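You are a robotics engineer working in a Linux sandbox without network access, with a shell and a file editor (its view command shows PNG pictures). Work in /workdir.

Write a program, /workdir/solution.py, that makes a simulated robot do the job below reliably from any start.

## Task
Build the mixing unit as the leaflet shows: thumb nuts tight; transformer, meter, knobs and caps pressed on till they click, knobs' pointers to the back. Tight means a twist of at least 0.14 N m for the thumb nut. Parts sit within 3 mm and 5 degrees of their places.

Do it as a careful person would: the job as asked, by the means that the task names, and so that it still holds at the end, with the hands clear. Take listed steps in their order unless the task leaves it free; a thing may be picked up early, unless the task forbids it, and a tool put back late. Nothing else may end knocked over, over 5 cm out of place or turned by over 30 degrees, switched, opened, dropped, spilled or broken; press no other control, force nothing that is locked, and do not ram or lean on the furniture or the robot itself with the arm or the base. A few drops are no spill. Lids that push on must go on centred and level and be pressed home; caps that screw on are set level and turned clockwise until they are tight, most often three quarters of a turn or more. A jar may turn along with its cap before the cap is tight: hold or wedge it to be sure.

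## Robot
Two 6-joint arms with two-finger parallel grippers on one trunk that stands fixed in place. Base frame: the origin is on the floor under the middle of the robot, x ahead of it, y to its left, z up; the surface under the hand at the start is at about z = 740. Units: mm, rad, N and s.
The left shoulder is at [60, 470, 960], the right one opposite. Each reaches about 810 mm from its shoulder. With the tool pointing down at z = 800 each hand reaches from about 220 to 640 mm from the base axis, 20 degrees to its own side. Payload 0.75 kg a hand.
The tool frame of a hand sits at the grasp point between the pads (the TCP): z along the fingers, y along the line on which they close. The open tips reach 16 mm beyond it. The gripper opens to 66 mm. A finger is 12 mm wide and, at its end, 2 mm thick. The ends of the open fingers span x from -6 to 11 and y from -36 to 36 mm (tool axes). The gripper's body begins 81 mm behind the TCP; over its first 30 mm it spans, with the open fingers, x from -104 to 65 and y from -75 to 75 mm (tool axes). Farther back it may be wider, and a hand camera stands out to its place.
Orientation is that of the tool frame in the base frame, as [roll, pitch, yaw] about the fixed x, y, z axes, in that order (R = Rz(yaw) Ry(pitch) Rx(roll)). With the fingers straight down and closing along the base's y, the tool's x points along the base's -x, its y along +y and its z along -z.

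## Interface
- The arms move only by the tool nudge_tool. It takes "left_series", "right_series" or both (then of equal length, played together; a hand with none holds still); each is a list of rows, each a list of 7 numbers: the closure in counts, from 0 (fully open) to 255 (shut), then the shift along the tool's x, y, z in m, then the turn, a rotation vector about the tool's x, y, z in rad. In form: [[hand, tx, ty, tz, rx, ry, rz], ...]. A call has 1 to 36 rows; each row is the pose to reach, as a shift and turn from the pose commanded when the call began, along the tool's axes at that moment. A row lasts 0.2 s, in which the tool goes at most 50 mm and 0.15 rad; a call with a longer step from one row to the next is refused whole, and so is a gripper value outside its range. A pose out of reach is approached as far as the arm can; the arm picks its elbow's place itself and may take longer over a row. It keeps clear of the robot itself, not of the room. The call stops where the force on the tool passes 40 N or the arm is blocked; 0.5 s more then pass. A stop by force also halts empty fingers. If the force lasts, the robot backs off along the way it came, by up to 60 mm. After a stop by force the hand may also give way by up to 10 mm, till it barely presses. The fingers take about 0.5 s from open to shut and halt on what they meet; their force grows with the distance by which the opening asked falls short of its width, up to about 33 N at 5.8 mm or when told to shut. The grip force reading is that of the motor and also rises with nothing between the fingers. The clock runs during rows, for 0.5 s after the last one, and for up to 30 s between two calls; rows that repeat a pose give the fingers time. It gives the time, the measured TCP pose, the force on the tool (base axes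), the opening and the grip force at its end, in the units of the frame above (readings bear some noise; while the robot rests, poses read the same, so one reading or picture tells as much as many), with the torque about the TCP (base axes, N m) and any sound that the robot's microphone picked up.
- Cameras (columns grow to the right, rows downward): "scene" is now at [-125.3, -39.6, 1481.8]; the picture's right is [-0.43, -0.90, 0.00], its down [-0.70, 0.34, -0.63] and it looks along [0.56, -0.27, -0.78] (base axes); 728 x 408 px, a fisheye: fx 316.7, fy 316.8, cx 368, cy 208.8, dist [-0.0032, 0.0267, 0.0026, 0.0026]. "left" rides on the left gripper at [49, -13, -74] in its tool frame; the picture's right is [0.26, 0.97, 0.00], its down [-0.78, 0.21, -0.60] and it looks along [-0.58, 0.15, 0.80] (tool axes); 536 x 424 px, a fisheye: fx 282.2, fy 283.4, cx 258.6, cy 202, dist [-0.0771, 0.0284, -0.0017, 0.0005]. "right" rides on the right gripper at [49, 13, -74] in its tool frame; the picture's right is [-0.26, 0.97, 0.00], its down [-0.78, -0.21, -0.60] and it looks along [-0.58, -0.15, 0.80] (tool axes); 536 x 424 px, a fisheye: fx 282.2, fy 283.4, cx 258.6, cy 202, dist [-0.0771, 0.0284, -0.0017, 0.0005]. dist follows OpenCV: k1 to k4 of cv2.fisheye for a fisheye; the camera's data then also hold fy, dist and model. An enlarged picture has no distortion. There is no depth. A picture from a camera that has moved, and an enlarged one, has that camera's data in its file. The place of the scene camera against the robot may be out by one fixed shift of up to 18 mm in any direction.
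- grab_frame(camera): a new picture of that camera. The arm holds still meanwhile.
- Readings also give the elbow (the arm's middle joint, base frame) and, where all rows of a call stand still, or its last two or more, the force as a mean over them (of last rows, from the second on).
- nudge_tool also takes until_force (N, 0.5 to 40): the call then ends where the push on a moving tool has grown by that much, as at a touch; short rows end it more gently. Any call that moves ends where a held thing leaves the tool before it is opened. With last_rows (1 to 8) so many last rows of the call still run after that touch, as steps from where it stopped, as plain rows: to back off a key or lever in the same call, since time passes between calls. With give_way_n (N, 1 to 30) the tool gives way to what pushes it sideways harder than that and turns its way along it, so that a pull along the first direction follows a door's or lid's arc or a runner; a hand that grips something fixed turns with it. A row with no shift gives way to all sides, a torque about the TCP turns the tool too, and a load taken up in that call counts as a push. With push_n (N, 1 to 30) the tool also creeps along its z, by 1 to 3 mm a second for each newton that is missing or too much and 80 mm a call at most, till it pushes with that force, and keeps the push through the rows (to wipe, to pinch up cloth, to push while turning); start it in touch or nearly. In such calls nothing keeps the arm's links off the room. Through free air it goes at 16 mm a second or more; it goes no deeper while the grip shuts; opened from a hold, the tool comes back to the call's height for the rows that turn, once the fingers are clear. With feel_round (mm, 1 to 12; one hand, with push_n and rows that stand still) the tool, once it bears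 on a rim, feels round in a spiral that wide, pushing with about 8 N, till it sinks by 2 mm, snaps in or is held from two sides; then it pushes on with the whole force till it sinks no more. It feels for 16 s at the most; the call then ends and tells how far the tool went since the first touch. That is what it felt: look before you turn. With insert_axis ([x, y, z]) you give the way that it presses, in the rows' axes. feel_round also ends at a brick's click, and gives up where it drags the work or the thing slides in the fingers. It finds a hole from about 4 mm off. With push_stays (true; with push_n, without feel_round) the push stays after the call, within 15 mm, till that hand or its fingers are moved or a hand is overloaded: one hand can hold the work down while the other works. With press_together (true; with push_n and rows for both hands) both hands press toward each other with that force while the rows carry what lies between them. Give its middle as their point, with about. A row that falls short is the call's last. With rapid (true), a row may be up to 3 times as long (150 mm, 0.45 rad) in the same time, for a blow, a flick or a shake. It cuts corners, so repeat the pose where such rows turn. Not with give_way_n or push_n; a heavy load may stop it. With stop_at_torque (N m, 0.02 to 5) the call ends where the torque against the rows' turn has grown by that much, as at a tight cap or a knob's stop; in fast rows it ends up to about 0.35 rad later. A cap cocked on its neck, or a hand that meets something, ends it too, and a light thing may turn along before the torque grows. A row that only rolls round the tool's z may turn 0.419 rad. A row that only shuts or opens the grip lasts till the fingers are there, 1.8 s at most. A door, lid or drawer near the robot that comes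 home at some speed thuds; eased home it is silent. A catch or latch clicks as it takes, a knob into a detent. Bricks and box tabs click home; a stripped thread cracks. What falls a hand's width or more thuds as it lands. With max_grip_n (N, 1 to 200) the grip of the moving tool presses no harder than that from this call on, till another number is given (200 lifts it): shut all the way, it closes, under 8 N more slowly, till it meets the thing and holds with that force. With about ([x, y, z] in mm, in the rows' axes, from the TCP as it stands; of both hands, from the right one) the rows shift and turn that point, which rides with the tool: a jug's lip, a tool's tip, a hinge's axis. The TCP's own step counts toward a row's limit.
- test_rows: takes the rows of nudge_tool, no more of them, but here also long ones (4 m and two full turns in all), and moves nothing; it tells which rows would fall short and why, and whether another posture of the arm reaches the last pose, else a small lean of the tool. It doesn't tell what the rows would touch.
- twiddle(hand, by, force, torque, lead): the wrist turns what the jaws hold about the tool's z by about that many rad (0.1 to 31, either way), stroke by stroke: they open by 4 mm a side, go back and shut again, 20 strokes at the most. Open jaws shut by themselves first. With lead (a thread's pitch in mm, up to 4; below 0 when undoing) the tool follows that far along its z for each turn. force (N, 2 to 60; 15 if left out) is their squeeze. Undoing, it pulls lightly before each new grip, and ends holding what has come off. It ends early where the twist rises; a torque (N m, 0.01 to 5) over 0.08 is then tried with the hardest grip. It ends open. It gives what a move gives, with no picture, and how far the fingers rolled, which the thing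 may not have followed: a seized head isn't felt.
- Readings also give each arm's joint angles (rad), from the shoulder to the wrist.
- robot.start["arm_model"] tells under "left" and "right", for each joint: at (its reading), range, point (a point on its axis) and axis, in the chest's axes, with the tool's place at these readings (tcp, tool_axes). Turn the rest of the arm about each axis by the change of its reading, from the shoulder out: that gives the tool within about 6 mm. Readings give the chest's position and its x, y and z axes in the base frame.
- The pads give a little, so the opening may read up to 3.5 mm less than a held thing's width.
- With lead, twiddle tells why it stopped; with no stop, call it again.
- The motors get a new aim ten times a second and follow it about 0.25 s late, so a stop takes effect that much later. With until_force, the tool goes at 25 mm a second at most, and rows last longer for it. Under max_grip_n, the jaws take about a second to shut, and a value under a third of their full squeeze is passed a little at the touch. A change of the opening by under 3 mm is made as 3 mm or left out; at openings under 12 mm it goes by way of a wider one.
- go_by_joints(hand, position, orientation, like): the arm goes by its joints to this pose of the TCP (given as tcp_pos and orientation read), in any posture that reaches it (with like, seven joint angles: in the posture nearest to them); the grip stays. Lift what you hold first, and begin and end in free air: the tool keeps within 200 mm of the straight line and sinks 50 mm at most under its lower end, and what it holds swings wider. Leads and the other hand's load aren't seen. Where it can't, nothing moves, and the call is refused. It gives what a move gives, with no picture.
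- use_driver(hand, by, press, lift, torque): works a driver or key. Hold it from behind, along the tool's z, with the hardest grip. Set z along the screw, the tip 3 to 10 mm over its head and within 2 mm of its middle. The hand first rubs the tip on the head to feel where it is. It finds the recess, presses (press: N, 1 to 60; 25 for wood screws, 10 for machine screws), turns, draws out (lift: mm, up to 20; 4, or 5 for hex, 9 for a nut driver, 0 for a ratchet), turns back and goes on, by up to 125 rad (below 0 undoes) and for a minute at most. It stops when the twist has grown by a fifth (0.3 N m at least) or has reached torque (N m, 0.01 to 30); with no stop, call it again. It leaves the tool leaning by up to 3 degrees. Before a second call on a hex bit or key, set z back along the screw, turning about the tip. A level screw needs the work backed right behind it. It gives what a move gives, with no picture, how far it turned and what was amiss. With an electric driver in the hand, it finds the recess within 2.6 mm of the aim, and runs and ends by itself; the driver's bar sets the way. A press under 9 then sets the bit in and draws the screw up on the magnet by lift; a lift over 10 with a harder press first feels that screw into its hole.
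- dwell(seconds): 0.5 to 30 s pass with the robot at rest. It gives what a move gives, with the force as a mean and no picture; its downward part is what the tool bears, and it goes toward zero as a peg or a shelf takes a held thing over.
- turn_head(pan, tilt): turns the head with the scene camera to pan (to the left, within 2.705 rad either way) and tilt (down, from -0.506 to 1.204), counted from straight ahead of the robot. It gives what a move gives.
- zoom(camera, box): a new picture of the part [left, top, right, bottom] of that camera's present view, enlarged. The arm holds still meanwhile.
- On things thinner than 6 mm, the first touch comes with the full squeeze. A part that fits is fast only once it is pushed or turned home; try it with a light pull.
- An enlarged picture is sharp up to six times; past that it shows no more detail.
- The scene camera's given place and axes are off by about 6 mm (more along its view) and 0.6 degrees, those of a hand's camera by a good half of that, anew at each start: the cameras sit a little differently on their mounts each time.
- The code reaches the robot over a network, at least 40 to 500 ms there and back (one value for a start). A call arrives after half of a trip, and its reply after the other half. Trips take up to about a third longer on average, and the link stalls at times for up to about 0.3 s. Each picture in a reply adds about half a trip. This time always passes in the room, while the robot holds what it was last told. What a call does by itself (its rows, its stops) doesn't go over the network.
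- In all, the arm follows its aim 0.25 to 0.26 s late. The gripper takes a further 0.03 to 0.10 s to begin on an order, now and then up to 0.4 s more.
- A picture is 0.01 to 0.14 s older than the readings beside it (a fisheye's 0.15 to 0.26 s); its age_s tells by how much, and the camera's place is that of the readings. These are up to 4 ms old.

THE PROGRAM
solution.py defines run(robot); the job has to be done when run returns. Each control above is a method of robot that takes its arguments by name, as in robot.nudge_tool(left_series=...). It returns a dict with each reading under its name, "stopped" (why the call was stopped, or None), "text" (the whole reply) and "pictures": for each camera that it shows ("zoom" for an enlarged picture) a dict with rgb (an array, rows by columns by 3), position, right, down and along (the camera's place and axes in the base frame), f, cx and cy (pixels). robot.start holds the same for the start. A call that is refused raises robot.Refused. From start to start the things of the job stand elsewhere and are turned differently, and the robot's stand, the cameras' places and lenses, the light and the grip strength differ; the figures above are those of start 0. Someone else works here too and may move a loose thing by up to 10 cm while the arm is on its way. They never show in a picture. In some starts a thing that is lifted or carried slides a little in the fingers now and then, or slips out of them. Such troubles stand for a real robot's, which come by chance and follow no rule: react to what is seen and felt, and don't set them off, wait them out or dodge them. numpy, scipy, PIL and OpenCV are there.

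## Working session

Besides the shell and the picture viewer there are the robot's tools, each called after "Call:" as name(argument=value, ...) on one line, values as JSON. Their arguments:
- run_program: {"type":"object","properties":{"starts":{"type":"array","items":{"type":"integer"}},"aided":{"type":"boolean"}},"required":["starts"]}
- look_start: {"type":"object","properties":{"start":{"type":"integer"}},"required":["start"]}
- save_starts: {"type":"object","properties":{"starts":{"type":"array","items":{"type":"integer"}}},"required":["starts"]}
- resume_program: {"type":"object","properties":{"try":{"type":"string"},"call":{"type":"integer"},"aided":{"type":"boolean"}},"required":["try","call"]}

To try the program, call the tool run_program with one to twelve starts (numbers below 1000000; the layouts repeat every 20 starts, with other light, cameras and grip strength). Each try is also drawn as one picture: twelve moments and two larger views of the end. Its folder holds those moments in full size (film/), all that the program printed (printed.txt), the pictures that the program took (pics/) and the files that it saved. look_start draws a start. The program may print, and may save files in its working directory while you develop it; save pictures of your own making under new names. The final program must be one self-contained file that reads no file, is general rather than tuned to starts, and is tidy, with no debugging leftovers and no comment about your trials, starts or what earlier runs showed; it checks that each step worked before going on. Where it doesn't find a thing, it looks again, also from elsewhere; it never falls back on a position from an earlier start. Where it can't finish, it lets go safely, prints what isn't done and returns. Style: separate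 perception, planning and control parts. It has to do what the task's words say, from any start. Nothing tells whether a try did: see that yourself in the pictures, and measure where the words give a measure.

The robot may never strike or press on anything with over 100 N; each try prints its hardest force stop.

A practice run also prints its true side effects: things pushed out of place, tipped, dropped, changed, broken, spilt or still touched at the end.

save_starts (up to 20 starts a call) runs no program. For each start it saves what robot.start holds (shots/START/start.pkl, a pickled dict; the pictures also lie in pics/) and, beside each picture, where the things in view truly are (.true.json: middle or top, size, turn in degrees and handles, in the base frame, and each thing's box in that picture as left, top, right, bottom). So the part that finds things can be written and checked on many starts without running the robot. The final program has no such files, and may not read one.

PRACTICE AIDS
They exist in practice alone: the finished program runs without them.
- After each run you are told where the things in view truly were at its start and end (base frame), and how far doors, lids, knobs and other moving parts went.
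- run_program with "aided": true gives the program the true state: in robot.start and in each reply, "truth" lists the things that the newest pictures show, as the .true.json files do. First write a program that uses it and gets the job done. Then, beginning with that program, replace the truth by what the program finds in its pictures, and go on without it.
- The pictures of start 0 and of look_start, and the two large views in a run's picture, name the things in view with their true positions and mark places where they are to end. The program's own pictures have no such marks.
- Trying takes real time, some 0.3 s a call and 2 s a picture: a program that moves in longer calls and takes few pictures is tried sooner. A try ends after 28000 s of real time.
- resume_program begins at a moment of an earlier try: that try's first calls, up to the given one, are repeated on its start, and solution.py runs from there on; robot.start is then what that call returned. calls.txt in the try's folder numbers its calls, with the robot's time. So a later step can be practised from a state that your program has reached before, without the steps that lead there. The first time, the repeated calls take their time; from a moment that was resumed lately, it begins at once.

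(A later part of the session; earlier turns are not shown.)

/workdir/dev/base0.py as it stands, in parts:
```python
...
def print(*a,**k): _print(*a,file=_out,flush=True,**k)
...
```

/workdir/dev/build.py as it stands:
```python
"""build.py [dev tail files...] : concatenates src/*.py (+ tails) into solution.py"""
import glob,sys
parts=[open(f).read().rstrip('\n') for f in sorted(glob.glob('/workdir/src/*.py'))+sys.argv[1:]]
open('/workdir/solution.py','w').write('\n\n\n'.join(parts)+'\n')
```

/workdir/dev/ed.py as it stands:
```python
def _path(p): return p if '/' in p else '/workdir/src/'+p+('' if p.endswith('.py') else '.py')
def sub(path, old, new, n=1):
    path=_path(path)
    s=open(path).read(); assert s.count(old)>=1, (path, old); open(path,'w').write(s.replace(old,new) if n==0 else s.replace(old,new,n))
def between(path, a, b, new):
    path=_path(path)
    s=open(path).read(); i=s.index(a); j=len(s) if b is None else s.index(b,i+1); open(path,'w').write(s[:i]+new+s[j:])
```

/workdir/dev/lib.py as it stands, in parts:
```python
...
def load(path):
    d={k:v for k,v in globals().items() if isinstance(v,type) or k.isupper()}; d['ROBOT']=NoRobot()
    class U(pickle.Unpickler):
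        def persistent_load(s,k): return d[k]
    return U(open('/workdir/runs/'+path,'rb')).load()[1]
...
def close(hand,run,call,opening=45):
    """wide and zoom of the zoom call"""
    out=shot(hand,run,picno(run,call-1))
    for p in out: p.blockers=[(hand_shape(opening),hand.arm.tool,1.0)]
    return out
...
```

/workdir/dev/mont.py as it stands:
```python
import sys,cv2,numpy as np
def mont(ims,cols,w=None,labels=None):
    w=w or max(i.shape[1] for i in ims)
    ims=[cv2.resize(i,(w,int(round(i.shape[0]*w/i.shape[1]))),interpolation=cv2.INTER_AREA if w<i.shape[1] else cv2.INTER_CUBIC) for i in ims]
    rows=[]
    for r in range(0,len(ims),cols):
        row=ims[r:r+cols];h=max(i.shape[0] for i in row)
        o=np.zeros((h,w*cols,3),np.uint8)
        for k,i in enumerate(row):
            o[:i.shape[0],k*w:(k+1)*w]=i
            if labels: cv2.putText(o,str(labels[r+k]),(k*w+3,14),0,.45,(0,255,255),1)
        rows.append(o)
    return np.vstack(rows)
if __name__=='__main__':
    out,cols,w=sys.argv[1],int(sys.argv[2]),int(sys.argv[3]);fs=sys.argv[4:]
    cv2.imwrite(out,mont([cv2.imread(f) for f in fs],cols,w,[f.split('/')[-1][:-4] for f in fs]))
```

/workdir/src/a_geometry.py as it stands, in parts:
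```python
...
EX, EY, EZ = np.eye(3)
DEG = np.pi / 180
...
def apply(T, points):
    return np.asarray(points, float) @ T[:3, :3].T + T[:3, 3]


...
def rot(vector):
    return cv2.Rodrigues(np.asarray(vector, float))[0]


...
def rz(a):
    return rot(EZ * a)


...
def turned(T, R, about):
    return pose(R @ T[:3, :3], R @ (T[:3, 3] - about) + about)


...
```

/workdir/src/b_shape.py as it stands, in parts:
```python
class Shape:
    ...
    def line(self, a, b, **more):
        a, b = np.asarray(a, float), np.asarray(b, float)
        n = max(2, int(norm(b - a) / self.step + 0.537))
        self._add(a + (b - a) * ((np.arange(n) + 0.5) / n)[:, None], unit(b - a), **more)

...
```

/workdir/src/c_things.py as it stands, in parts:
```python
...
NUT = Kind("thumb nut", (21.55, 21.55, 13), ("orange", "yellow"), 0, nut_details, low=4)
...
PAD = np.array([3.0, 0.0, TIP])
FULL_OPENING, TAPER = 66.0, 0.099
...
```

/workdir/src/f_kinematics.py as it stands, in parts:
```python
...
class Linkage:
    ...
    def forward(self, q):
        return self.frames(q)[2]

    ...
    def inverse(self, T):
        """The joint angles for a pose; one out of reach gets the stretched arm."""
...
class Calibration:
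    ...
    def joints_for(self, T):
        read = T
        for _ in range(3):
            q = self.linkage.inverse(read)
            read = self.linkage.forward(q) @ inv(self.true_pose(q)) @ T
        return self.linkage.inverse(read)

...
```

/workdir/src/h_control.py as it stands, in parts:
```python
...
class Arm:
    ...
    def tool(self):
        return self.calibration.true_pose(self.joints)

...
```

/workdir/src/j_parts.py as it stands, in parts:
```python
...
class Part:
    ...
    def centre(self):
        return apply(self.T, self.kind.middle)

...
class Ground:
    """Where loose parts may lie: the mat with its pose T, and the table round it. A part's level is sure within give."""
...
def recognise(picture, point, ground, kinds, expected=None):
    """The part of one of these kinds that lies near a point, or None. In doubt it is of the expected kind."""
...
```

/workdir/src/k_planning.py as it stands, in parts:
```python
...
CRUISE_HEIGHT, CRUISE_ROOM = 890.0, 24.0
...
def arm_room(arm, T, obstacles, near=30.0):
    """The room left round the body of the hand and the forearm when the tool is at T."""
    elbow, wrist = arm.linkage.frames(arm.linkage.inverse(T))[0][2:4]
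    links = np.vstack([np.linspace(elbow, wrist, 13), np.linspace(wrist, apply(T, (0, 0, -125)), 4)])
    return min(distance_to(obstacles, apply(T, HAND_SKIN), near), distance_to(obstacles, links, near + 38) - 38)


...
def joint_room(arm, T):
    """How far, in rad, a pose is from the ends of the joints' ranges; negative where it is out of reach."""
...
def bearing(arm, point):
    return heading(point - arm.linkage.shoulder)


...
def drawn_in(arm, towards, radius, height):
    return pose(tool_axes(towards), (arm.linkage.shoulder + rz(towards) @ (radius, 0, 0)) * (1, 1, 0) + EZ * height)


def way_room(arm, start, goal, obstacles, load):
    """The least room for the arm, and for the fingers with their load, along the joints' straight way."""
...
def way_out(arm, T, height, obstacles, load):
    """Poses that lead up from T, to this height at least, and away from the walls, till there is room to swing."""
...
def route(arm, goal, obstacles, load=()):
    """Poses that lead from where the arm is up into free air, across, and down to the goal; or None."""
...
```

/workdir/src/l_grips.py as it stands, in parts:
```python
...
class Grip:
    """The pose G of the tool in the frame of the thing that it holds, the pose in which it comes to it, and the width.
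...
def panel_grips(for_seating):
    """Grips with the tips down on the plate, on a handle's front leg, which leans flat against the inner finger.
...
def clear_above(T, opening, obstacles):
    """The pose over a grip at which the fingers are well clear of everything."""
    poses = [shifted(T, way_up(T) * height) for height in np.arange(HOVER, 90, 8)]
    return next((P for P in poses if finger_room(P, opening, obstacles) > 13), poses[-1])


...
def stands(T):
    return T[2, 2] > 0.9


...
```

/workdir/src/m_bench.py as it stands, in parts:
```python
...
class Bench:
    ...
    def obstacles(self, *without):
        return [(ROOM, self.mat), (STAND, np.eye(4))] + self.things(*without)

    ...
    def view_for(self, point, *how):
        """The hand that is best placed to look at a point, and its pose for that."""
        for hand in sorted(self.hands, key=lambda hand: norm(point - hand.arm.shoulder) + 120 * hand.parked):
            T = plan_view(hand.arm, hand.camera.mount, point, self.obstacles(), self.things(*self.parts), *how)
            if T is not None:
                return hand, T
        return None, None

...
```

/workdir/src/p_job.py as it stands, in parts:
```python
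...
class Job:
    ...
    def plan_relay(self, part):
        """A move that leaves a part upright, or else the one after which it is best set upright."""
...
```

```bash
cd /workdir; grep "RESULT\|TROUBLE\|>>" runs/047_start222/out.txt | cut -d']' -f2- | cut -c1-210
```

```text
 RESULT {'lean': 0, 'yaw': -4} [(0, [-1.0, -5.0, 27.0], 8.2), (16, [-1.0, -5.0, 30.0], 8.2), (28, [1.0, -4.0, 34.0], 8.2), (45, [12.0, -3.0, 49.0], 8.2)]
 RESULT {'lean': 0, 'yaw': -8} [(0, [-30.0, -5.0, 59.0], 7.8), (16, [-26.0, -7.0, 66.0], 7.8), (28, [-9.0, -9.0, 92.0], 8.2), (45, [4.0, -8.0, 109.0], 8.2)]
 RESULT {'lean': 0, 'yaw': -12} [(0, [-45.0, -0.0, 106.0], 7.8), (16, [-37.0, 3.0, 115.0], 7.8), (28, [-29.0, 17.0, 123.0], 7.8), (45, [-34.0, 48.0, 118.0], 7.8)]
 RESULT {'lean': 5, 'yaw': -7} [(0, [-23.0, -3.0, 34.0], 7.8), (16, [-22.0, -3.0, 37.0], 7.8), (28, [-17.0, -4.0, 46.0], 7.8), (45, [-10.0, -5.0, 56.0], 8.2)]
 RESULT {'lean': 10, 'yaw': -7} [(0, [-8.0, -4.0, 35.0], 8.2), (16, [-7.0, -6.0, 40.0], 8.2), (28, [-2.0, -10.0, 49.0], 8.2), (45, [3.0, -12.0, 54.0], 8.2)]
 RESULT {'lean': 10, 'yaw': -12} [(0, [-22.0, -14.0, 79.0], 7.8), (16, [-19.0, -16.0, 85.0], 7.8), (28, [-5.0, -27.0, 109.0], 7.8), (45, [4.0, -31.0, 120.0], 8.2)]
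 RESULT {'lean': 20, 'yaw': -9} [(0, [9.0, -7.0, 17.0], 8.2), (16, [11.0, -10.0, 21.0], 8.2), (28, [19.0, -16.0, 32.0], 8.2), (45, [29.0, -17.0, 42.0], 8.5)]
 RESULT {'lean': 0, 'yaw': -7, 'x': -34.5} [(0, [-20.0, -5.0, 28.0], 7.8), (16, [-20.0, -6.0, 30.0], 7.8), (28, [-18.0, -6.0, 37.0], 7.8), (45, [-12.0, -8.0, 45.0], 8.2)]
 RESULT {'lean': 0, 'yaw': -7, 'x': -30.5} [(0, [-17.0, 9.0, 69.0], 7.8), (16, [-10.0, 9.0, 79.0], 8.2), (28, [6.0, 10.0, 95.0], 8.2), (45, [8.0, 53.0, 96.0], 8.2)]
 RESULT {'lean': 10, 'yaw': -8, 'x': -34.5} [(0, [-3.0, -6.0, 23.0], 8.2), (16, [4.0, -13.0, 39.0], 8.2), (28, [11.0, -14.0, 49.0], 8.2), (45, [41.0, 276.0, 75.0], 7.8)]
    >> nudge_tool stopped in row 1 (right hand): the held thing left the tool; the commanded pose is now the measured one
 RESULT {'lean': 10, 'yaw': -8, 'x': -30.5} [(0, [-13.0, -5.0, 49.0], 8.2), (16, [-13.0, -5.0, 51.0], 8.2), (28, [-8.0, -9.0, 58.0], 8.2), (45, [-2.0, -12.0, 69.0], 8.2)]
 RESULT {'lean': -10, 'yaw': -8} [(0, [-35.0, 3.0, 71.0], 7.8), (16, [-26.0, 4.0, 83.0], 8.2), (28, [-24.0, 5.0, 85.0], 8.2), (45, [-18.0, 7.0, 91.0], 8.2)]
 RESULT {'lean': 0} [(0, [14.0, 303.0, 62.0], 8.2)]
 RESULT {'lean': 5, 'yaw': -7, 'sink': 9} [(0, [-19.0, -4.0, 38.0], 7.8), (16, [-18.0, -5.0, 40.0], 7.8), (28, [-16.0, -5.0, 44.0], 7.8), (45, [-3.0, -6.0, 66.0], 8.2)]
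 RESULT {'lean': 5, 'yaw': -7, 'sink': 3} [(0, [-18.0, -5.0, 43.0], 7.8), (16, [-17.0, -6.0, 44.0], 7.8), (28, [-15.0, -8.0, 47.0], 7.8), (45, [-4.0, -7.0, 65.0], 8.2)]
 RESULT {'lean': 5, 'yaw': -7} [(0, [-18.0, -4.0, 36.0], 7.8), (16, [-17.0, -5.0, 38.0], 7.8), (28, [-15.0, -7.0, 42.0], 7.8), (45, [-12.0, -6.0, 50.0], 8.2)]
```

```bash
cd /workdir; python3 - <<'EOF'
exec(open('/workdir/dev/ed.py').read())
between('l_grips','def panel_grips','def shoving_poses','''def panel_grips(for_seating):
    """Grips with the tips down on the plate, on a handle's front leg, which leans flat against the inner finger.

    That finger is turned a little towards the panel's middle, or the panel would swing about the closing line.
    """
    side = -1 if for_seating else 1
    for lean, cost in ((6, 0.0), (13, 0.05), (0, 0.05), (20, 0.15), (-10, 0.4)):
        yaw = side * (6 + 0.1 * lean) * DEG
        grip = Grip(np.array([-32.5, 117 * side, 7.5]), yaw, lean * DEG, 8.0, cost)
        grip.G = grip.coming = turned(grip.G, rot(rz(yaw) @ EX * -side * TAPER), apply(grip.G, PAD))
        grip.spares, grip.sink = (11,), 6.0
        yield grip


''')
EOF
sed -n '/^def panel_grips/,/^def shoving/p' src/l_grips.py; for s in 231 251; do echo "== $s"; grep -v "settle\|withheld" runs/045_start$s/out.txt | sed -n '/STEP 8/,$p' | cut -c1-170 | head -22; done
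```

```text
def panel_grips(for_seating):
    """Grips with the tips down on the plate, on a handle's front leg, which leans flat against the inner finger.

    That finger is turned a little towards the panel's middle, or the panel would swing about the closing line.
    """
    side = -1 if for_seating else 1
    for lean, cost in ((6, 0.0), (13, 0.05), (0, 0.05), (20, 0.15), (-10, 0.4)):
        yaw = side * (6 + 0.1 * lean) * DEG
        grip = Grip(np.array([-32.5, 117 * side, 7.5]), yaw, lean * DEG, 8.0, cost)
        grip.G = grip.coming = turned(grip.G, rot(rz(yaw) @ EX * -side * TAPER), apply(grip.G, PAD))
        grip.spares, grip.sink = (11,), 6.0
        yield grip


def shoving_poses(case, way):
== 231
[782 1474s] STEP 8 the thumb nut at [  77. -117.]
[782 1474s] case needs 0 [-1. -0. -0.]
[782 1474s] case needs 0 [-0. -1. -0.]
[788 1480s]     view left ('thumb nut', 0.94, 76, array([298.5, 268.3, 750. ]), 90, 50, 110)
[788 1482s] relay thumb nut left 3.41 [32, 50] [261.29  72.53 749.73] 0.9702957262759965
[788 1482s] TROUBLE there is no free way for the arm
[796 1490s]    refound case 0.79 [-0.46 -0.41  0.01  0.04 -0.03 -1.02]
[796 1496s] parts [('yellow fader cap', [307.0, -497.0, 756.0], 1), ('blue fader cap', [344.0, -460.0, 756.0], 1), ('yellow gain knob', [341.0, -563.0, 756.0], 0), ('blue
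[796 1496s] case needs 0 [-1. -0. -0.]
[796 1496s] case needs 0 [-0. -1. -0.]
[800 1500s]     view left ('thumb nut', 0.94, 76, array([298.5, 268.2, 750.1]), 90, 51, 110)
[800 1502s] relay thumb nut left 3.42 [32, 50] [261.5   72.37 749.73] 0.9702957262759965
[800 1502s] TROUBLE there is no free way for the arm
[808 1509s]    refound case 0.79 [ 0.    0.    0.    0.04 -0.03 -0.01]
[808 1513s] parts [('yellow fader cap', [307.0, -497.0, 756.0], 1), ('blue fader cap', [344.0, -460.0, 756.0], 1), ('yellow gain knob', [341.0, -563.0, 756.0], 0), ('blue
[808 1513s] case needs 0 [-1. -0. -0.]
[808 1513s] case needs 0 [-0. -1. -0.]
[812 1517s]     view left ('thumb nut', 0.94, 75, array([298.6, 268.1, 750.1]), 90, 52, 109)
[812 1519s] relay thumb nut left 3.41 [32, 50] [261.37  72.47 749.73] 0.9702957262759965
[812 1520s] TROUBLE there is no free way for the arm
[820 1526s]    refound case 0.79 [-0.   -0.    0.01  0.04 -0.03 -0.03]
[820 1530s] parts [('yellow fader cap', [307.0, -497.0, 756.0], 1), ('blue fader cap', [344.0, -460.0, 756.0], 1), ('yellow gain knob', [341.0, -563.0, 756.0], 0), ('blue
== 251
[748 1561s] STEP 8 the thumb nut at [  77. -117.]
[748 1561s] case needs 0 [-1. -0. -0.]
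[748 1561s] case needs 0 [-0. -1. -0.]
[755 1567s]     view left ('thumb nut', 0.94, 77, array([305.5, 269.2, 750.2]), 91, 56, 112)
[755 1568s] relay thumb nut left 3.4 [32, 50] [270.5   74.29 749.73] 0.9702957262759965
[755 1569s] TROUBLE there is no free way for the arm
[763 1576s]    refound case 0.81 [-0.17  0.19  0.01  0.06 -0.04 -6.68]
[763 1580s] parts [('yellow fader cap', [321.0, -495.0, 756.0], 1), ('blue fader cap', [358.0, -458.0, 756.0], 0), ('yellow gain knob', [356.0, -561.0, 756.0], 0), ('blue
[763 1580s] case needs 0 [-1. -0. -0.]
[763 1580s] case needs 0 [-0. -1. -0.]
[768 1585s]     view left ('thumb nut', 0.94, 78, array([305.6, 269.3, 750.2]), 91, 59, 112)
[768 1587s] relay thumb nut left 3.39 [32, 50] [270.51  74.28 749.73] 0.9702957262759965
[768 1587s] TROUBLE there is no free way for the arm
[776 1596s]    refound case 0.81 [ 0.    0.01  0.    0.06 -0.04 -0.12]
[776 1601s] parts [('yellow fader cap', [321.0, -495.0, 756.0], 1), ('blue fader cap', [358.0, -458.0, 756.0], 0), ('yellow gain knob', [356.0, -561.0, 756.0], 0), ('blue
[776 1601s] case needs 0 [-1. -0. -0.]
[776 1601s] case needs 0 [-0. -1. -0.]
[781 1606s]     view left ('thumb nut', 0.93, 77, array([305.6, 269.3, 750.1]), 91, 56, 112)
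[781 1607s] relay thumb nut left 3.4 [32, 50] [270.51  74.28 749.73] 0.9702957262759965
[781 1608s] TROUBLE there is no free way for the arm
[789 1614s]    refound case 0.81 [ 0.01  0.    0.01  0.06 -0.04  0.12]
[789 1618s] parts [('yellow fader cap', [321.0, -495.0, 756.0], 1), ('blue fader cap', [358.0, -458.0, 756.0], 0), ('yellow gain knob', [356.0, -561.0, 756.0], 0), ('blue
```

```bash
cd /workdir; cat src/m_bench.py; sed -n '/^def room_shape/,/^MAT, CASE/p' src/c_things.py
```

```text
# =====================================================================================
# The bench: the robot's hands and head, and what is known about the things on the table
# =====================================================================================


class Trouble(Exception):
    """A step did not go as planned; it may be tried again."""


class Bench:
    def __init__(self, robot):
        self.robot = robot
        self.head = Camera(robot, "scene")
        self.left, self.right = Hand(self, "left"), Hand(self, "right")
        self.hands = (self.left, self.right)
        self.mat = None
        self.case = Fixture("case", copy.deepcopy(CASE), (179.4, 259.2), CASE_RIM, 0.0, 0.72)
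        self.board = Fixture("board", BOARD, (150, 210), BOARD_THICKNESS, 1.0, 0.62)
        self.panel = Fixture("panel", PANEL, (180, 260), PANEL_THICKNESS, 3.5, 0.78)
        self.fixtures = [self.case, self.board, self.panel]
        self.parts = []
        self.open_seats = BOARD_SEATS + NUT_SEATS + KNOB_SEATS + CAP_SEATS
        self.doubts, self.blanks = [], []
        self.lost_at = None

    @property
    def kinds(self):
        """The kinds of the parts that are still loose."""
        return [kind for kind in KINDS if any(seat.kind is kind for seat in self.open_seats)]

    def lacks(self, seat):
        """Whether fewer parts are known for a seat and its likes than are needed."""
        return sum(map(seat.takes, self.parts)) < sum(other.name == seat.name for other in self.open_seats)

    @property
    def decks(self):
        """What forms the top of the unit, if anything does yet."""
        return [Deck(self.case.T @ pose(p=EZ * level), fixture.size, patches)
                for fixture, level, patches in ((self.panel, ON_PANEL, PANEL_PATCHES), (self.board, ON_BOARD, []))
                if fixture not in self.fixtures][:1]

    def things(self, *without):
        """The shapes and poses of all that lies on the table."""
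        return [(thing.shape, thing.T) for thing in self.fixtures + self.parts
                if thing not in without and not self.is_held(thing)]

    def is_held(self, thing):
        return any(thing is hand.held for hand in self.hands)

    def obstacles(self, *without):
        return [(ROOM, self.mat), (STAND, np.eye(4))] + self.things(*without)

    def survey(self):
        for hand in (self.right, self.left):
            hand.draw_back()
        self.note_parts(self.map_table())

    def head_picture(self):
        wide = self.head.wide()
        wide.blockers = arm_blockers(self.left.arm) + arm_blockers(self.right.arm)
        return wide

    def head_tiles(self, wide):
        """Enlarged pictures of the whole mat."""
        tiles = [self.head.enlarged(wide, apply(self.mat, (-20, y, 0)), 400) for y in (-350, -100, 150, 400)]
        for tile in tiles:
            tile.blockers = list(wide.blockers)
        return tiles

    def level_head(self, pictures, resting):
        """Corrects the head's camera so that flat things of these sizes and poses lie level; gives their new poses."""
        change = levelling(resting, pictures[0].camera[:3, 3])
        self.head.correct(change, pictures)
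        return [laid_flat(change @ T) for _, T in resting]

    def map_table(self):
        """Finds the mat and the three large things on it, and levels the head's camera by them."""
        for head in (None, (-0.3, 0.9), (-0.6, 0.8), (0.1, 0.8)):
            if head:
                self.robot.turn_head(pan=head[0], tilt=head[1])
            wide = self.head_picture()
            mat = find_mat(wide)
            self.mat, = self.level_head([wide], [(MAT_SIZE, mat.T)])
            tiles = self.head_tiles(wide)
            fits = [find_fixture(fixture, wide, tiles, self.mat, LOOSE) for fixture in self.fixtures]
            log('map', round(mat.score, 2), [fit and round(fit.score, 2) for fit in fits])
            if mat.score > 0.5 and all(fit and fit.score > 0.62 for fit in fits):
                for sigma in (NEARLY_FLAT, FLAT):
                    places = self.level_head([wide, *tiles], [(f.size, fit.T) for f, fit in zip(self.fixtures, fits)])
                    fits = [fit_edges(fixture.shape, T, nearest_first(tiles, T[:3, 3]), sigma, (6, 4, 3))
                            for fixture, T in zip(self.fixtures, places)]
                for fixture, fit in zip(self.fixtures, fits):
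                    fixture.T = fit.T
                self.mat = fit_edges(MAT, laid_flat(find_mat(wide).T), tiles, FLAT, (12, 8, 5, 3)).T
                return tiles
        raise Trouble("the mat, the case, the board or the panel is not to be seen")

    def note_parts(self, pictures):
        """Adds the small parts in these pictures that are not yet known, and the spots that it can't make out."""
        fixtures = self.things(*self.parts)
        for picture in pictures:
            picture.blockers += [(shape, T, 1.0) for shape, T in fixtures]
        table, doubts = Ground(self.mat), []
        for picture in pictures:
            for point in table.spots_in(picture):
                if (nearest_first(pictures, point)[0] is picture and distance_to(fixtures, point[None] - EZ * 6) > 6
                        and distance_to(self.things(), point[None]) > 4):
                    part = recognise(picture, point, table, self.kinds)
                    if part and part.score > 0.65 and distance_to(self.things(), part.centre[None]) > 4:
                        self.parts.append(part)
                    elif table.room(point) > 12:
                        doubts.append(point)
            for deck in self.decks:
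                doubts += [point for point in deck.spots_in(picture) if all(norm(point - p.centre) > 14 for p in self.parts)]
        for point in doubts:
            if all(norm(point - other) > 12 for other in self.doubts + self.blanks):
                self.doubts.append(point)
        log('parts', [(p.name, p.centre.round().tolist(), round(p.tilt / DEG)) for p in self.parts], 'doubts', np.round(self.doubts).tolist())

    def view_for(self, point, *how):
        """The hand that is best placed to look at a point, and its pose for that."""
        for hand in sorted(self.hands, key=lambda hand: norm(point - hand.arm.shoulder) + 120 * hand.parked):
            T = plan_view(hand.arm, hand.camera.mount, point, self.obstacles(), self.things(*self.parts), *how)
            if T is not None:
                return hand, T
        return None, None

    def view(self, point, expected, side=None):
        """The part near a point as it looks from close by, or None."""
        hand, T = self.view_for(point, side, 138.0, (32 if side is None else 45) * DEG)
        if not hand:
            return None
        hand.travel(T)
        if hand.arm.opening < 45:
            hand.arm.open_to(50)
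        picture = hand.close_up(point, 85)
        picture.blockers = picture.blockers + [(shape, T, -0.3) for shape, T in self.things(*self.parts)]
        part, ground, kinds = None, Ground(self.mat), self.kinds
        for deck in self.decks:
            if deck.room(point) > 0:
                ground, kinds = deck, list(dict.fromkeys(
                    seat.kind for seat in self.open_seats if seat.kind is expected or self.lacks(seat)))
        for aside in (0 * EX, None, 14 * EX, -14 * EX, 14 * EY, -14 * EY):
            seed = point + aside if aside is not None else part.centre if part else None
            other = recognise(picture, seed, ground, kinds, expected) if seed is not None else None
            if other and distance_to([(self.case.shape, self.case.T)], other.centre[None]) < -2:
                other = None
            part = max(filter(None, (part, other)), key=lambda p: p.merit, default=None)
            if part and part.is_sure and (aside is None or (part.score > 0.8 and norm(part.centre - seed) < 6)):
                break
        log('    view', hand.name, part and (part.name, round(part.score, 2), round(part.merit), part.centre.round(1), round(part.tilt / DEG), round(part.end_margin), round(part.spin_margin)))
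        snap(picture, [(part.shape, part.T)] if part else [], 'view')
        return part if part and part.is_sure else None

    def inspect(self, point, expected=None):
        """Puts what a close look shows at a place instead of what was known of it."""
        part = self.view(point, expected)
        for side in (part.T[:3, 2], -part.T[:3, 2]) if part and abs(part.T[2, 2]) < 0.6 else ():
            if part.top_margin < 15:
                other = self.view(part.centre, part.kind, side)
                part = other if other and other.top_margin > part.top_margin else part
        places = [point, part.centre] if part else [point]
        self.parts = [p for p in self.parts if all(norm((p.centre - place)[:2]) > 11 for place in places)]
        self.doubts = [d for d in self.doubts if all(norm((d - place)[:2]) > 14 for place in places)]
        if part:
            part.inspected = True
            self.parts.append(part)
        else:
            self.blanks.append(point)
        return part

    def scan(self, point):
        hand, T = self.view_for(point, None, 240.0, 20 * DEG, (36, 0, 16))
        if hand:
            hand.travel(T)
            self.note_parts([hand.close_up(point, 240)])

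    def look_from_head(self):
        """Finds the large things anew, and any parts that are not yet known."""
        for hand in self.hands:
            if not isinstance(hand.held, Fixture):
                hand.park()
        wide = self.head_picture()
        tiles = self.head_tiles(wide)
        for fixture in self.fixtures:
            if not self.is_held(fixture):
                fit = refind_fixture(fixture, wide, tiles, self.mat)
                log('   refound', fixture.name, round(fit.score, 2), difference(fit.T, fixture.T) * SC)
                if fit.score > 0.6:
                    fixture.T, fixture.askew = laid_flat(fit.T), False
                if fixture.home is not None and fit.score < 0.75:
                    picture = self.head.enlarged(wide, self.case.T[:3, 3], 560)
                    other = find_askew(fixture, wide, picture, self.case.T)
                    log('   askew', fixture.name, round(other.score, 2), difference(other.T, self.case.T) * SC)
                    snap(picture, [(fixture.shape, other.T)], 'askew')
                    if other.score > max(fit.score + 0.08, 0.55):
                        fixture.T, fixture.askew = other.T, True
        self.note_parts(tiles)

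    def recover(self):
        """After a trouble: the hands back off, the table is looked over, and what they hold is put down."""
        for hand in self.hands:
            hand.back_off()
        self.look_from_head()
        for hand in self.hands:
            if hand.held:
                hand.put_aside()

    def looks(self):
        """Ever more thorough looks for parts, with a pause after each: round where one was lost, or from the corners in."""
        places = apply(self.mat, grid([-115, 55], np.arange(-420, 440, 170), [0]))
        if self.lost_at is None:
            places = sorted(places, key=lambda place: -norm(place - apply(self.mat, (150, 30, 0))))
        else:
            places = [self.lost_at, *sorted(places, key=lambda place: norm(place - self.lost_at))]
            self.blanks = [blank for blank in self.blanks if norm(blank - self.lost_at) > 110]
        for place in [*places[:2], None, *places[2:]]:
            yield self.look_from_head() if place is None else self.scan(place)
            self.doubts.sort(key=lambda doubt: norm(doubt - places[0]))
            while self.doubts and place is not places[0]:
                yield self.inspect(self.doubts.pop(0))
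        self.blanks = []
        for part in list(self.parts):
            yield self.inspect(part.centre)

    def search(self, seat):
        """Looks about till the parts for a seat and its likes are known."""
        for _ in chain([None], self.looks()):
            if not self.lacks(seat):
                break
        self.lost_at = None

    def find(self, seat):
        """A part for a seat, freshly seen from close by."""
        for _ in range(4):
            self.search(seat)
            known = min(filter(seat.takes, self.parts), key=lambda p: norm(p.centre - self.right.arm.shoulder), default=None)
            if known is None:
                break
            part = known if known.inspected else self.inspect(known.centre, known.kind)
            if part and seat.takes(part):
                return part
            self.lost_at = known.centre
        raise Trouble(f"no {seat.name} is to be seen")

    def inspect_neighbours(self, part):
        """Has a close look at what lies in the way of the fingers round a part; gives whether there was any such."""
        neighbours = [p for p in self.parts if not p.inspected and p is not part and norm(p.centre - part.centre) < 60]
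        for neighbour in neighbours:
            self.inspect(neighbour.centre, neighbour.kind)
        return bool(neighbours)
def room_shape():
    """The table, the door jamb on its left and the leaning leaflet, in the frame of the mat."""
    s = Shape(1.0)
    s.box(0, 0, -500, TABLE_TOP - MAT_TOP, 2000, 2000, edges="")
    s.box(0, 0, -500, 0, *MAT_SIZE, edges="")
    s.box(462, 618, -500, 1500, 1000, 160, edges="")
    for low in range(0, 280, 40):
        s.box(284 + 0.4 * low, 0, low, low + 40, 200, 440, edges="")
    return s


def stand_shape():
    s = Shape(1.0)
    s.box(-200, 0, 0, 835, 790, 1400, edges="")
    return s


MAT, CASE, BOARD, PANEL = mat_shape(), case_shape(), board_shape(), panel_shape()
```

```bash
cd /workdir; python3 dev/build.py dev/tail.py; cat dev/lib.py | head -30; cat > dev/r24.py <<'EOF'
exec(open('/workdir/dev/lib.py').read())
job = load('045_start231/s7.ck'); bench = job.bench
print(bench.mat[:3,3], [(p.name, p.centre.round(), round(p.tilt/DEG)) for p in bench.parts if p.kind is NUT])
for nut in [p for p in bench.parts if p.kind is NUT]:
    plan = job.plan_relay(nut); hand = getattr(bench, plan.hand); arm = hand.arm
    T = nut.T @ plan.grip.coming
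    obst = bench.obstacles()
    goal = clear_above(T, plan.grip.opening, obst)
    print(plan.hand, plan.cost, 'goal', goal[:3,3], 'z', goal[:3,2], 'x', goal[:3,0], 'q', arm.linkage.inverse(goal), 'jr', joint_room(arm, goal), joint_room(arm,T), 'room', arm_room(arm, goal, obst, 60))
    print('from', arm.tool[:3,3], arm.joints)
    ends = (arm.tool, goal)
    near = [drawn_in(arm, bearing(arm, T[:3, 3]), 270, 960) for T in ends]
    middle = drawn_in(arm, arm.linkage.sense * 50 * DEG, 400, 950)
    for height, stops in [(0, []), (CRUISE_HEIGHT, []), (CRUISE_HEIGHT + 40, []), *((CRUISE_HEIGHT, stops) for stops in ([middle], near[:1], near[1:], near))]:
        up, down = (way_out(arm, T, height, obst, []) for T in ends)
        across = [up[-1], *stops, down[-1]]
        needed = np.clip(0.85 * np.min([way_room(arm, T, T, obst, []) for T in (up[-1], down[-1])], 0), 3, CRUISE_ROOM)
        print(height, len(stops), [T[:3,3].round().tolist() for T in across], needed, [way_room(arm, a, b, obst, []).round().tolist() for a, b in zip(across, across[1:])])
    print(route(arm, goal, obst) is not None)
EOF
python3 dev/r24.py 2>&1 | cut -c1-250
```

```text
import pickle,sys,os,time,json
sys.path.insert(0,"/workdir/dev")
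import glob
for _f in sorted(glob.glob('/workdir/src/*.py')):
    exec(compile(open(_f).read(),_f,'exec'))
np.set_printoptions(precision=2,suppress=True,linewidth=170)
from mont import mont
def camof(p):
    R=np.c_[p['right'],p['down'],p['along']];u,_,v=np.linalg.svd(R);return pose(u@v,p['position'])
def overlay(p,items,scale=1,box=None):
    im=cv2.resize(np.ascontiguousarray(p.rgb[...,::-1]),None,fx=scale,fy=scale,interpolation=cv2.INTER_CUBIC)
    for k,(shape,T) in enumerate(items):
        o=Outline(shape,T,p,3000)
        for u in (o.pixels+.5)*scale-.5: cv2.circle(im,(int(u[0]*16),int(u[1]*16)),10,[(255,0,255),(0,255,255),(255,255,0)][k%3],-1,cv2.LINE_AA,4)
    return im
def paramfit(build,par,free,obs,iters=6,reach=(6,4,3,3,3,3)):
    """obs: list of [T,[pictures]] ; joint fit of the shape's numbers and the poses"""
    par=dict(par)
    for it in range(iters):
        S=build(par);Ss=[build({**par,k:par[k]+1e-3}) for k in free];n=len(free)
        H=np.eye(n+6*len(obs))*1e-3;b=np.zeros(len(H));sc=[]
        for i,(T,pics) in enumerate(obs):
            for p in pics:
                o=Outline(S,T,p,3000)
                if not len(o.index): continue
                o.find_edges(reach[it]);e,w=o.misfit(T,max(1.6,reach[it]*.7));eye=apply(inv(T),p.camera[:3,3]);sc.append(w.mean())
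                Jp=np.stack([((p.project(apply(T,s.edge_points(eye)[o.index]))-o.pixels)*o.normals).sum(1)*1e3 if len(s.rows)==len(S.rows) else 0*e for s in Ss],1)
                J=np.c_[Jp,o.jacobian(T,T[:3,3])];ix=np.r_[:n,n+6*i:n+6*i+6]
                H[np.ix_(ix,ix)]+=J.T@(J*w[:,None]);b[ix]+=J.T@(w*e)
        H[:n,:n]+=np.eye(n)*.5
[ 404.38 -189.63  747.99] [('thumb nut', array([412., 260., 751.]), 37), ('thumb nut', array([297., 268., 751.]), 89)]
left 1.690675565200766 goal [411.24 255.92 802.73] z [ 0.01  0.08 -1.  ] x [0.13 0.99 0.08] q [ 0.58  0.48  1.81 -0.09  0.89 -1.06] jr 0.6116981510475072 0.5169674381222722 room 29.721519656546533
from [ 151.06  307.72 1003.13] [ 1.07 -0.53  2.25 -0.01  1.41  0.05]
0 0 [[151.0, 308.0, 1003.0], [411.0, 256.0, 803.0]] [24. 24.] [[30.0, 31.0]]
890.0 0 [[151.0, 308.0, 1003.0], [411.0, 256.0, 890.0]] [24. 24.] [[30.0, 40.0]]
930.0 0 [[151.0, 308.0, 1003.0], [411.0, 256.0, 930.0]] [24. 24.] [[30.0, 40.0]]
890.0 1 [[151.0, 308.0, 1003.0], [317.0, 164.0, 950.0], [411.0, 256.0, 890.0]] [24. 24.] [[40, 40], [30.0, 40.0]]
890.0 1 [[151.0, 308.0, 1003.0], [192.0, 235.0, 960.0], [411.0, 256.0, 890.0]] [24. 24.] [[40, 40], [30.0, 40.0]]
890.0 1 [[151.0, 308.0, 1003.0], [291.0, 329.0, 960.0], [411.0, 256.0, 890.0]] [24. 24.] [[16.0, 20.0], [-16.0, -2.0]]
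890.0 2 [[151.0, 308.0, 1003.0], [192.0, 235.0, 960.0], [291.0, 329.0, 960.0], [411.0, 256.0, 890.0]] [24. 24.] [[40, 40], [16.0, 20.0], [-16.0, -2.0]]
True
left 4.845192711156133 goal [297.74 265.25 802.69] z [-0.    0.02 -1.  ] x [-0.14  0.99  0.02] q [ 0.72  0.24  2.23 -0.02  0.69 -0.7 ] jr 0.40617039483914036 0.282677169822725 room 47.619070556289735
from [ 151.06  307.72 1003.13] [ 1.07 -0.53  2.25 -0.01  1.41  0.05]
0 0 [[151.0, 308.0, 1003.0], [298.0, 265.0, 803.0]] [24. 24.] [[40.0, 32.0]]
890.0 0 [[151.0, 308.0, 1003.0], [298.0, 265.0, 890.0]] [24. 24.] [[40, 40]]
930.0 0 [[151.0, 308.0, 1003.0], [298.0, 265.0, 930.0]] [24. 24.] [[40, 40]]
890.0 1 [[151.0, 308.0, 1003.0], [317.0, 164.0, 950.0], [298.0, 265.0, 890.0]] [24. 24.] [[40, 40], [40, 40]]
890.0 1 [[151.0, 308.0, 1003.0], [192.0, 235.0, 960.0], [298.0, 265.0, 890.0]] [24. 24.] [[40, 40], [40, 40]]
890.0 1 [[151.0, 308.0, 1003.0], [265.0, 294.0, 960.0], [298.0, 265.0, 890.0]] [24. 24.] [[37.0, 40.0], [30.0, 40.0]]
890.0 2 [[151.0, 308.0, 1003.0], [192.0, 235.0, 960.0], [265.0, 294.0, 960.0], [298.0, 265.0, 890.0]] [24. 24.] [[40, 40], [37.0, 40.0], [30.0, 40.0]]
True
```

```bash
cd /workdir; grep -v "settle\|withheld" runs/045_start255/out.txt | sed -n '/STEP 8/,$p' | grep -v "case needs" | cut -c1-170 | head -60; sed -n '/^class Linkage/,/^class Calibration/p' src/f_kinematics.py; grep -n "JOINT_RANGE" src/f_kinematics.py
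```

```text
[853 1602s] STEP 8 the thumb nut at [  77. -117.]
[859 1607s]     view left ('thumb nut', 0.91, 84, array([356.9, 274.4, 756.3]), 0, 79, 120)
[859 1608s] relay thumb nut left 1.0 [0, 0] [320.7   27.25 747.98] 1.0
[864 1611s]     track 0.9 [ 0.15  0.21 -0.05 14.08  2.3  -3.92]
[866 1612s]     at grip [ 0.44  0.08  1.66  2.09 -1.02 -2.07]
[870 1615s]     hold 0.92 [ -0.52   0.16  -0.61 -11.73  -2.03   0.08] 20.5
[874 1621s]     put [-0.6   1.41 -0.04 10.13  6.36  2.84]
[882 1626s]     view left ('thumb nut', 0.86, 78, array([319.5,  29.3, 756.3]), 0, 98, 120)
[882 1626s] fit thumb nut 0.18 0
[890 1632s]     track 0.93 [   0.26   -0.13    0.11   -1.84   -3.49 -154.93]
[893 1633s]     at grip [ 0.7   0.36 -0.69 -0.28 -1.73 -0.37]
[895 1636s]    >> nudge_tool stopped in row 7 (right hand): the held thing left the tool; the commanded pose is now the measured one
[895 1636s] TROUBLE the hand was stopped on its way
[904 1642s]    refound case 0.8 [-0.74 -0.37 -0.05  0.03 -0.02  4.4 ]
[904 1647s] parts [('blue fader cap', [297.0, -371.0, 756.0], 1), ('red fader cap', [350.0, -560.0, 756.0], 2), ('blue gain knob', [411.0, -393.0, 756.0], 0), ('red gain 
[909 1651s]     view left ('thumb nut', 0.82, 90, array([291. ,  36.4, 752.5]), 179, 41, 120)
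[909 1654s] TROUBLE the thumb nut is out of reach
[917 1661s]    refound case 0.81 [ 0.   -0.   -0.05  0.03 -0.02 -0.06]
[917 1664s] parts [('blue fader cap', [297.0, -371.0, 756.0], 1), ('red fader cap', [350.0, -560.0, 756.0], 2), ('blue gain knob', [411.0, -393.0, 756.0], 0), ('red gain 
[917 1667s] TROUBLE the thumb nut is out of reach
[922 1672s]    refound case 0.8 [-0.    0.   -0.05  0.03 -0.02  0.05]
[922 1675s] parts [('blue fader cap', [297.0, -371.0, 756.0], 1), ('red fader cap', [350.0, -560.0, 756.0], 2), ('blue gain knob', [411.0, -393.0, 756.0], 0), ('red gain 
[922 1678s] TROUBLE the thumb nut is out of reach
[927 1684s]    refound case 0.8 [ 0.01 -0.   -0.05  0.03 -0.02 -0.01]
[927 1686s] parts [('blue fader cap', [297.0, -371.0, 756.0], 1), ('red fader cap', [350.0, -560.0, 756.0], 2), ('blue gain knob', [411.0, -393.0, 756.0], 0), ('red gain 
[927 1690s] TROUBLE the thumb nut is out of reach
[932 1696s]    refound case 0.8 [-0.    0.01 -0.05  0.03 -0.02 -0.02]
[932 1699s] parts [('blue fader cap', [297.0, -371.0, 756.0], 1), ('red fader cap', [350.0, -560.0, 756.0], 2), ('blue gain knob', [411.0, -393.0, 756.0], 0), ('red gain 
[932 1703s] TROUBLE the thumb nut is out of reach
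[937 1708s]    refound case 0.8 [-0.   -0.   -0.04  0.03 -0.02 -0.03]
[937 1711s] parts [('blue fader cap', [297.0, -371.0, 756.0], 1), ('red fader cap', [350.0, -560.0, 756.0], 2), ('blue gain knob', [411.0, -393.0, 756.0], 0), ('red gain 
[937 1711s] END 8
class Linkage:
    """The joints of one arm, as its readings have them."""

    def __init__(self, name):
        self.sense = 1 if name == "right" else -1
        self.shoulder = np.array([60.0, -470.0 * self.sense, 960.0])

    def frames(self, q):
        """A point on each joint's axis, the axes, and the pose of the tool."""
        s = self.sense
        waist = rz(s * q[0])
        elbow = self.shoulder + waist @ ry(q[1] + ELBOW_OFFSET)[:, 2] * UPPER_ARM
        forearm = waist @ ry(q[1] + q[2])
        wrist = elbow + forearm[:, 2] * FOREARM
        hand = forearm @ rz(s * q[3]) @ ry(q[4])
        origins = np.array([self.shoulder, self.shoulder, elbow, wrist, wrist, wrist])
        axes = np.array([s * EZ, waist[:, 1], waist[:, 1], s * forearm[:, 2], hand[:, 1], s * hand[:, 2]])
        return origins, axes, pose(hand @ rz(s * q[5]), wrist + hand[:, 2] * HAND)

    def forward(self, q):
        return self.frames(q)[2]

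    def wrist_offset(self, T):
        return T[:3, 3] - T[:3, 2] * HAND - self.shoulder

    def inverse(self, T):
        """The joint angles for a pose; one out of reach gets the stretched arm."""
        w = self.wrist_offset(T)
        d = norm(w)
        bend = np.arccos(np.clip((d * d - UPPER_ARM ** 2 - FOREARM ** 2) / (2 * UPPER_ARM * FOREARM), -1, 1))
        rise = np.arccos(w[2] / d) - np.arctan2(FOREARM * np.sin(bend), UPPER_ARM + FOREARM * np.cos(bend))
        W = (rz(heading(w)) @ ry(rise + bend)).T @ T[:3, :3]
        s = self.sense
        return np.array([s * heading(w), rise - ELBOW_OFFSET, bend + ELBOW_OFFSET, s * heading(W[:, 2]),
                         np.arccos(np.clip(W[2, 2], -1, 1)), s * np.arctan2(W[2, 1], -W[2, 0])])

    def weight_levers(self, q):
        """About the torque, in N m, that the arm's own weight puts on each joint."""
        origins, axes, T = self.frames(q)
        masses = [(0.8, origins[1:3].mean(0), 2), (0.9, origins[2:4].mean(0), 3), (0.9, apply(T, (-15, 0, -110)), 6)]
        return sum(-9.81e-3 * mass * twists(origins, axes, centre)[2] * (np.arange(6) < joints)
                   for mass, centre, joints in masses)


class Calibration:
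6:JOINT_RANGE = np.array([[-3.054, 3.054], [-1.815, 1.222], [0.035, 3.107],
```

```bash
cd /workdir; sed -n '/^def load/,$p' dev/lib.py | head -60 | cut -c1-220; cat > dev/r24.py <<'EOF'
exec(open('/workdir/dev/lib.py').read())
job = load('045_start231/s7.ck'); bench = job.bench
def put(arm, T): arm.read = arm.linkage.forward(arm.calibration.joints_for(T))
nut = [p for p in bench.parts if p.kind is NUT][1]
hand, V = bench.view_for(nut.centre, None, 138.0, 32*DEG); put(hand.arm, V)
base = nut.T.copy()
for yaw in range(0, 360, 30):
    nut.T = turned(base, rz(yaw*DEG), nut.centre)
    plan = job.plan_relay(nut); hand = getattr(bench, plan.hand); arm = hand.arm
    T = nut.T @ plan.grip.coming
    obst = bench.obstacles()
    goal = clear_above(T, plan.grip.opening, obst)
    r = route(arm, goal, obst)
    print(yaw, plan.hand, round(plan.cost,2), stands(plan.goal), 'z', goal[:3,2], 'q', arm.linkage.inverse(goal), 'room', round(arm_room(arm, goal, obst, 60)), r is not None)
    if r is None:
      ends = (arm.tool, goal)
      near = [drawn_in(arm, bearing(arm, T[:3, 3]), 270, 960) for T in ends]
      middle = drawn_in(arm, arm.linkage.sense * 50 * DEG, 400, 950)
      for height, stops in [(0, []), (CRUISE_HEIGHT, []), (CRUISE_HEIGHT + 40, []), *((CRUISE_HEIGHT, stops) for stops in ([middle], near[:1], near[1:], near))]:
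        up, down = (way_out(arm, T, height, obst, []) for T in ends)
        across = [up[-1], *stops, down[-1]]
        needed = np.clip(0.85 * np.min([way_room(arm, T, T, obst, []) for T in (up[-1], down[-1])], 0), 3, CRUISE_ROOM)
        print('   ', height, len(stops), [T[:3,3].round().tolist() for T in across], needed, [way_room(arm, a, b, obst, []).round().tolist() for a, b in zip(across, across[1:])])
print(arm.joints)
EOF
python3 dev/r24.py 2>&1 | cut -c1-250
```

```text
def load(path):
    d={k:v for k,v in globals().items() if isinstance(v,type) or k.isupper()}; d['ROBOT']=NoRobot()
    class U(pickle.Unpickler):
        def persistent_load(s,k): return d[k]
    return U(open('/workdir/runs/'+path,'rb')).load()[1]
def lean(T): return round(angle_between(T[:3,2],-EZ)/DEG)
def shot(hand, run, n):
    """the wide picture of call n (pics numbering) and the zoom after it, in the frame of the work"""
    from PIL import Image
    out=[]
    for k,name in ((n,hand.name),(n+1,'zoom')):
        f=f'/workdir/runs/{run}/pics/{k:03d}_{name}'
        if not os.path.exists(f+'.json'): continue
        d=json.load(open(f+'.json')); d['rgb']=np.asarray(Image.open(f+'.png').convert('RGB'))
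        if not out:
            hand.arm.read=given_pose(d)@inv(hand.camera.given_mount); hand.camera.correction=hand.arm.tool@hand.camera.mount@inv(given_pose(d)); hand.camera.blockers=[(hand_shape(20),hand.arm.tool,1.0)]
        out.append(hand.camera._picture(d))
    return out
class Replay:
    """hands out the pictures of a run in order"""
    Refused=NoRobot.Refused
    def __init__(s,run,first=1):
        from PIL import Image
        s.start=pickle.load(open('/workdir/shots/1/start.pkl','rb')); s.files=[f for f in sorted(glob.glob(f'/workdir/runs/{run}/pics/*.json'),key=lambda f:int(f.split('/')[-1].split('_')[0])) if int(f.split('/')[-1].spl
    def next(s,name):
        from PIL import Image
        f=s.files.pop(0); assert f.endswith(name+'.json'),f
        d=json.load(open(f)); d['rgb']=np.asarray(Image.open(f[:-4]+'png').convert('RGB')); return {'pictures':{name:d}}
    def grab_frame(s,camera): return s.next(camera)
    def zoom(s,camera,box): return s.next('zoom')
_maps={}
def picno(run,call):
    if run not in _maps:
        calls=[int(l.split()[0]) for l in open(f'/workdir/runs/{run}/calls.txt') if l.split()[-1] in ('grab_frame','zoom')]
        pics=sorted({int(f.split('/')[-1].split('_')[0]) for f in glob.glob(f'/workdir/runs/{run}/pics/*.png')}-{0})
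        _maps[run]=dict(zip(calls[::-1],pics[::-1]))
    return _maps[run][call]
def close(hand,run,call,opening=45):
    """wide and zoom of the zoom call"""
    out=shot(hand,run,picno(run,call-1))
    for p in out: p.blockers=[(hand_shape(opening),hand.arm.tool,1.0)]
    return out
Arm.failed_grips=[]; Fixture.askew=False; Fixture.home=None
0 left 4.85 False z [-0.    0.02 -1.  ] q [ 0.72  0.24  2.23 -0.02  0.69 -0.7 ] room 48 True
30 left 4.9 False z [-0.01  0.01 -1.  ] q [ 0.71  0.24  2.22 -0.01  0.69 -0.19] room 29 True
60 left 5.53 False z [-0.02  0.01 -1.  ] q [0.7  0.24 2.22 0.01 0.7  0.31] room 25 True
90 left 5.04 False z [ 0.01 -0.16 -0.99] q [ 0.61  0.18  2.35  0.25  0.53 -2.6 ] room 26 True
120 left 5.05 False z [-0.01 -0.01 -1.  ] q [ 0.7   0.23  2.25  0.03  0.67 -1.79] room 42 True
150 left 2.87 True z [ 0.03  0.44 -0.9 ] q [ 0.91  0.45  1.97 -0.34  1.1  -0.87] room 32 True
180 left 2.69 True z [-0.08  0.54 -0.84] q [ 0.9   0.54  1.86 -0.29  1.27 -0.37] room 39 True
210 left 2.68 True z [-0.34  0.43 -0.84] q [ 0.76  0.58  1.77 -0.08  1.36 -0.1 ] room 55 True
240 left 3.98 True z [-0.39  0.16 -0.91] q [0.63 0.48 1.88 0.11 1.21 0.19] room 25 True
270 left 5.36 False z [ 0.04 -0.15 -0.99] q [ 0.63  0.16  2.37  0.21  0.5  -2.55] room 28 True
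300 left 4.92 False z [ 0.01  0.01 -1.  ] q [ 0.73  0.23  2.25 -0.03  0.66 -1.73] room 45 True
330 left 4.94 False z [ 0.01  0.02 -1.  ] q [ 0.72  0.23  2.24 -0.03  0.67 -1.21] room 41 True
[ 0.75  0.11  2.41 -0.03  0.41  0.08]
```

```bash
cd /workdir; python3 - <<'EOF'
s=open('dev/r24.py').read()
s=s.replace("base = nut.T.copy()","wide, zoom = close(hand,'045_start231',788,50); nut.T = recognise(zoom, nut.centre, Ground(bench.mat), [NUT], NUT).T; base = nut.T.copy(); print(nut.centre, hand.arm.joints)").replace("range(0, 360, 30)","(0,)")
open('dev/r24.py','w').write(s)
EOF
python3 dev/r24.py 2>&1 | cut -c1-250
```

```text
[298.5  268.3  750.01] [ 0.75  0.11  2.4  -0.03  0.42  0.09]
0 left 3.41 True z [ 0.14 -0.43 -0.89] q [0.48 0.15 2.55 1.28 0.34 0.95] room 13 False
    0 0 [[285.0, 272.0, 813.0], [258.0, 277.0, 905.0]] [24. 24.] [[-3.0, 33.0]]
    890.0 0 [[285.0, 272.0, 890.0], [258.0, 277.0, 905.0]] [24. 24.] [[-1.0, 40.0]]
    930.0 0 [[285.0, 272.0, 930.0], [258.0, 277.0, 945.0]] [24. 24.] [[-1.0, 40.0]]
    890.0 1 [[285.0, 272.0, 890.0], [317.0, 164.0, 950.0], [258.0, 277.0, 905.0]] [24. 24.] [[36.0, 40.0], [-4.0, 40.0]]
    890.0 1 [[285.0, 272.0, 890.0], [263.0, 292.0, 960.0], [258.0, 277.0, 905.0]] [24. 24.] [[36.0, 40.0], [2.0, 40.0]]
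    890.0 1 [[285.0, 272.0, 890.0], [268.0, 298.0, 960.0], [258.0, 277.0, 905.0]] [24. 24.] [[32.0, 40.0], [-4.0, 40.0]]
    890.0 2 [[285.0, 272.0, 890.0], [263.0, 292.0, 960.0], [268.0, 298.0, 960.0], [258.0, 277.0, 905.0]] [24. 24.] [[36.0, 40.0], [33.0, 40.0], [-4.0, 40.0]]
[ 0.75  0.11  2.4  -0.03  0.42  0.09]
```

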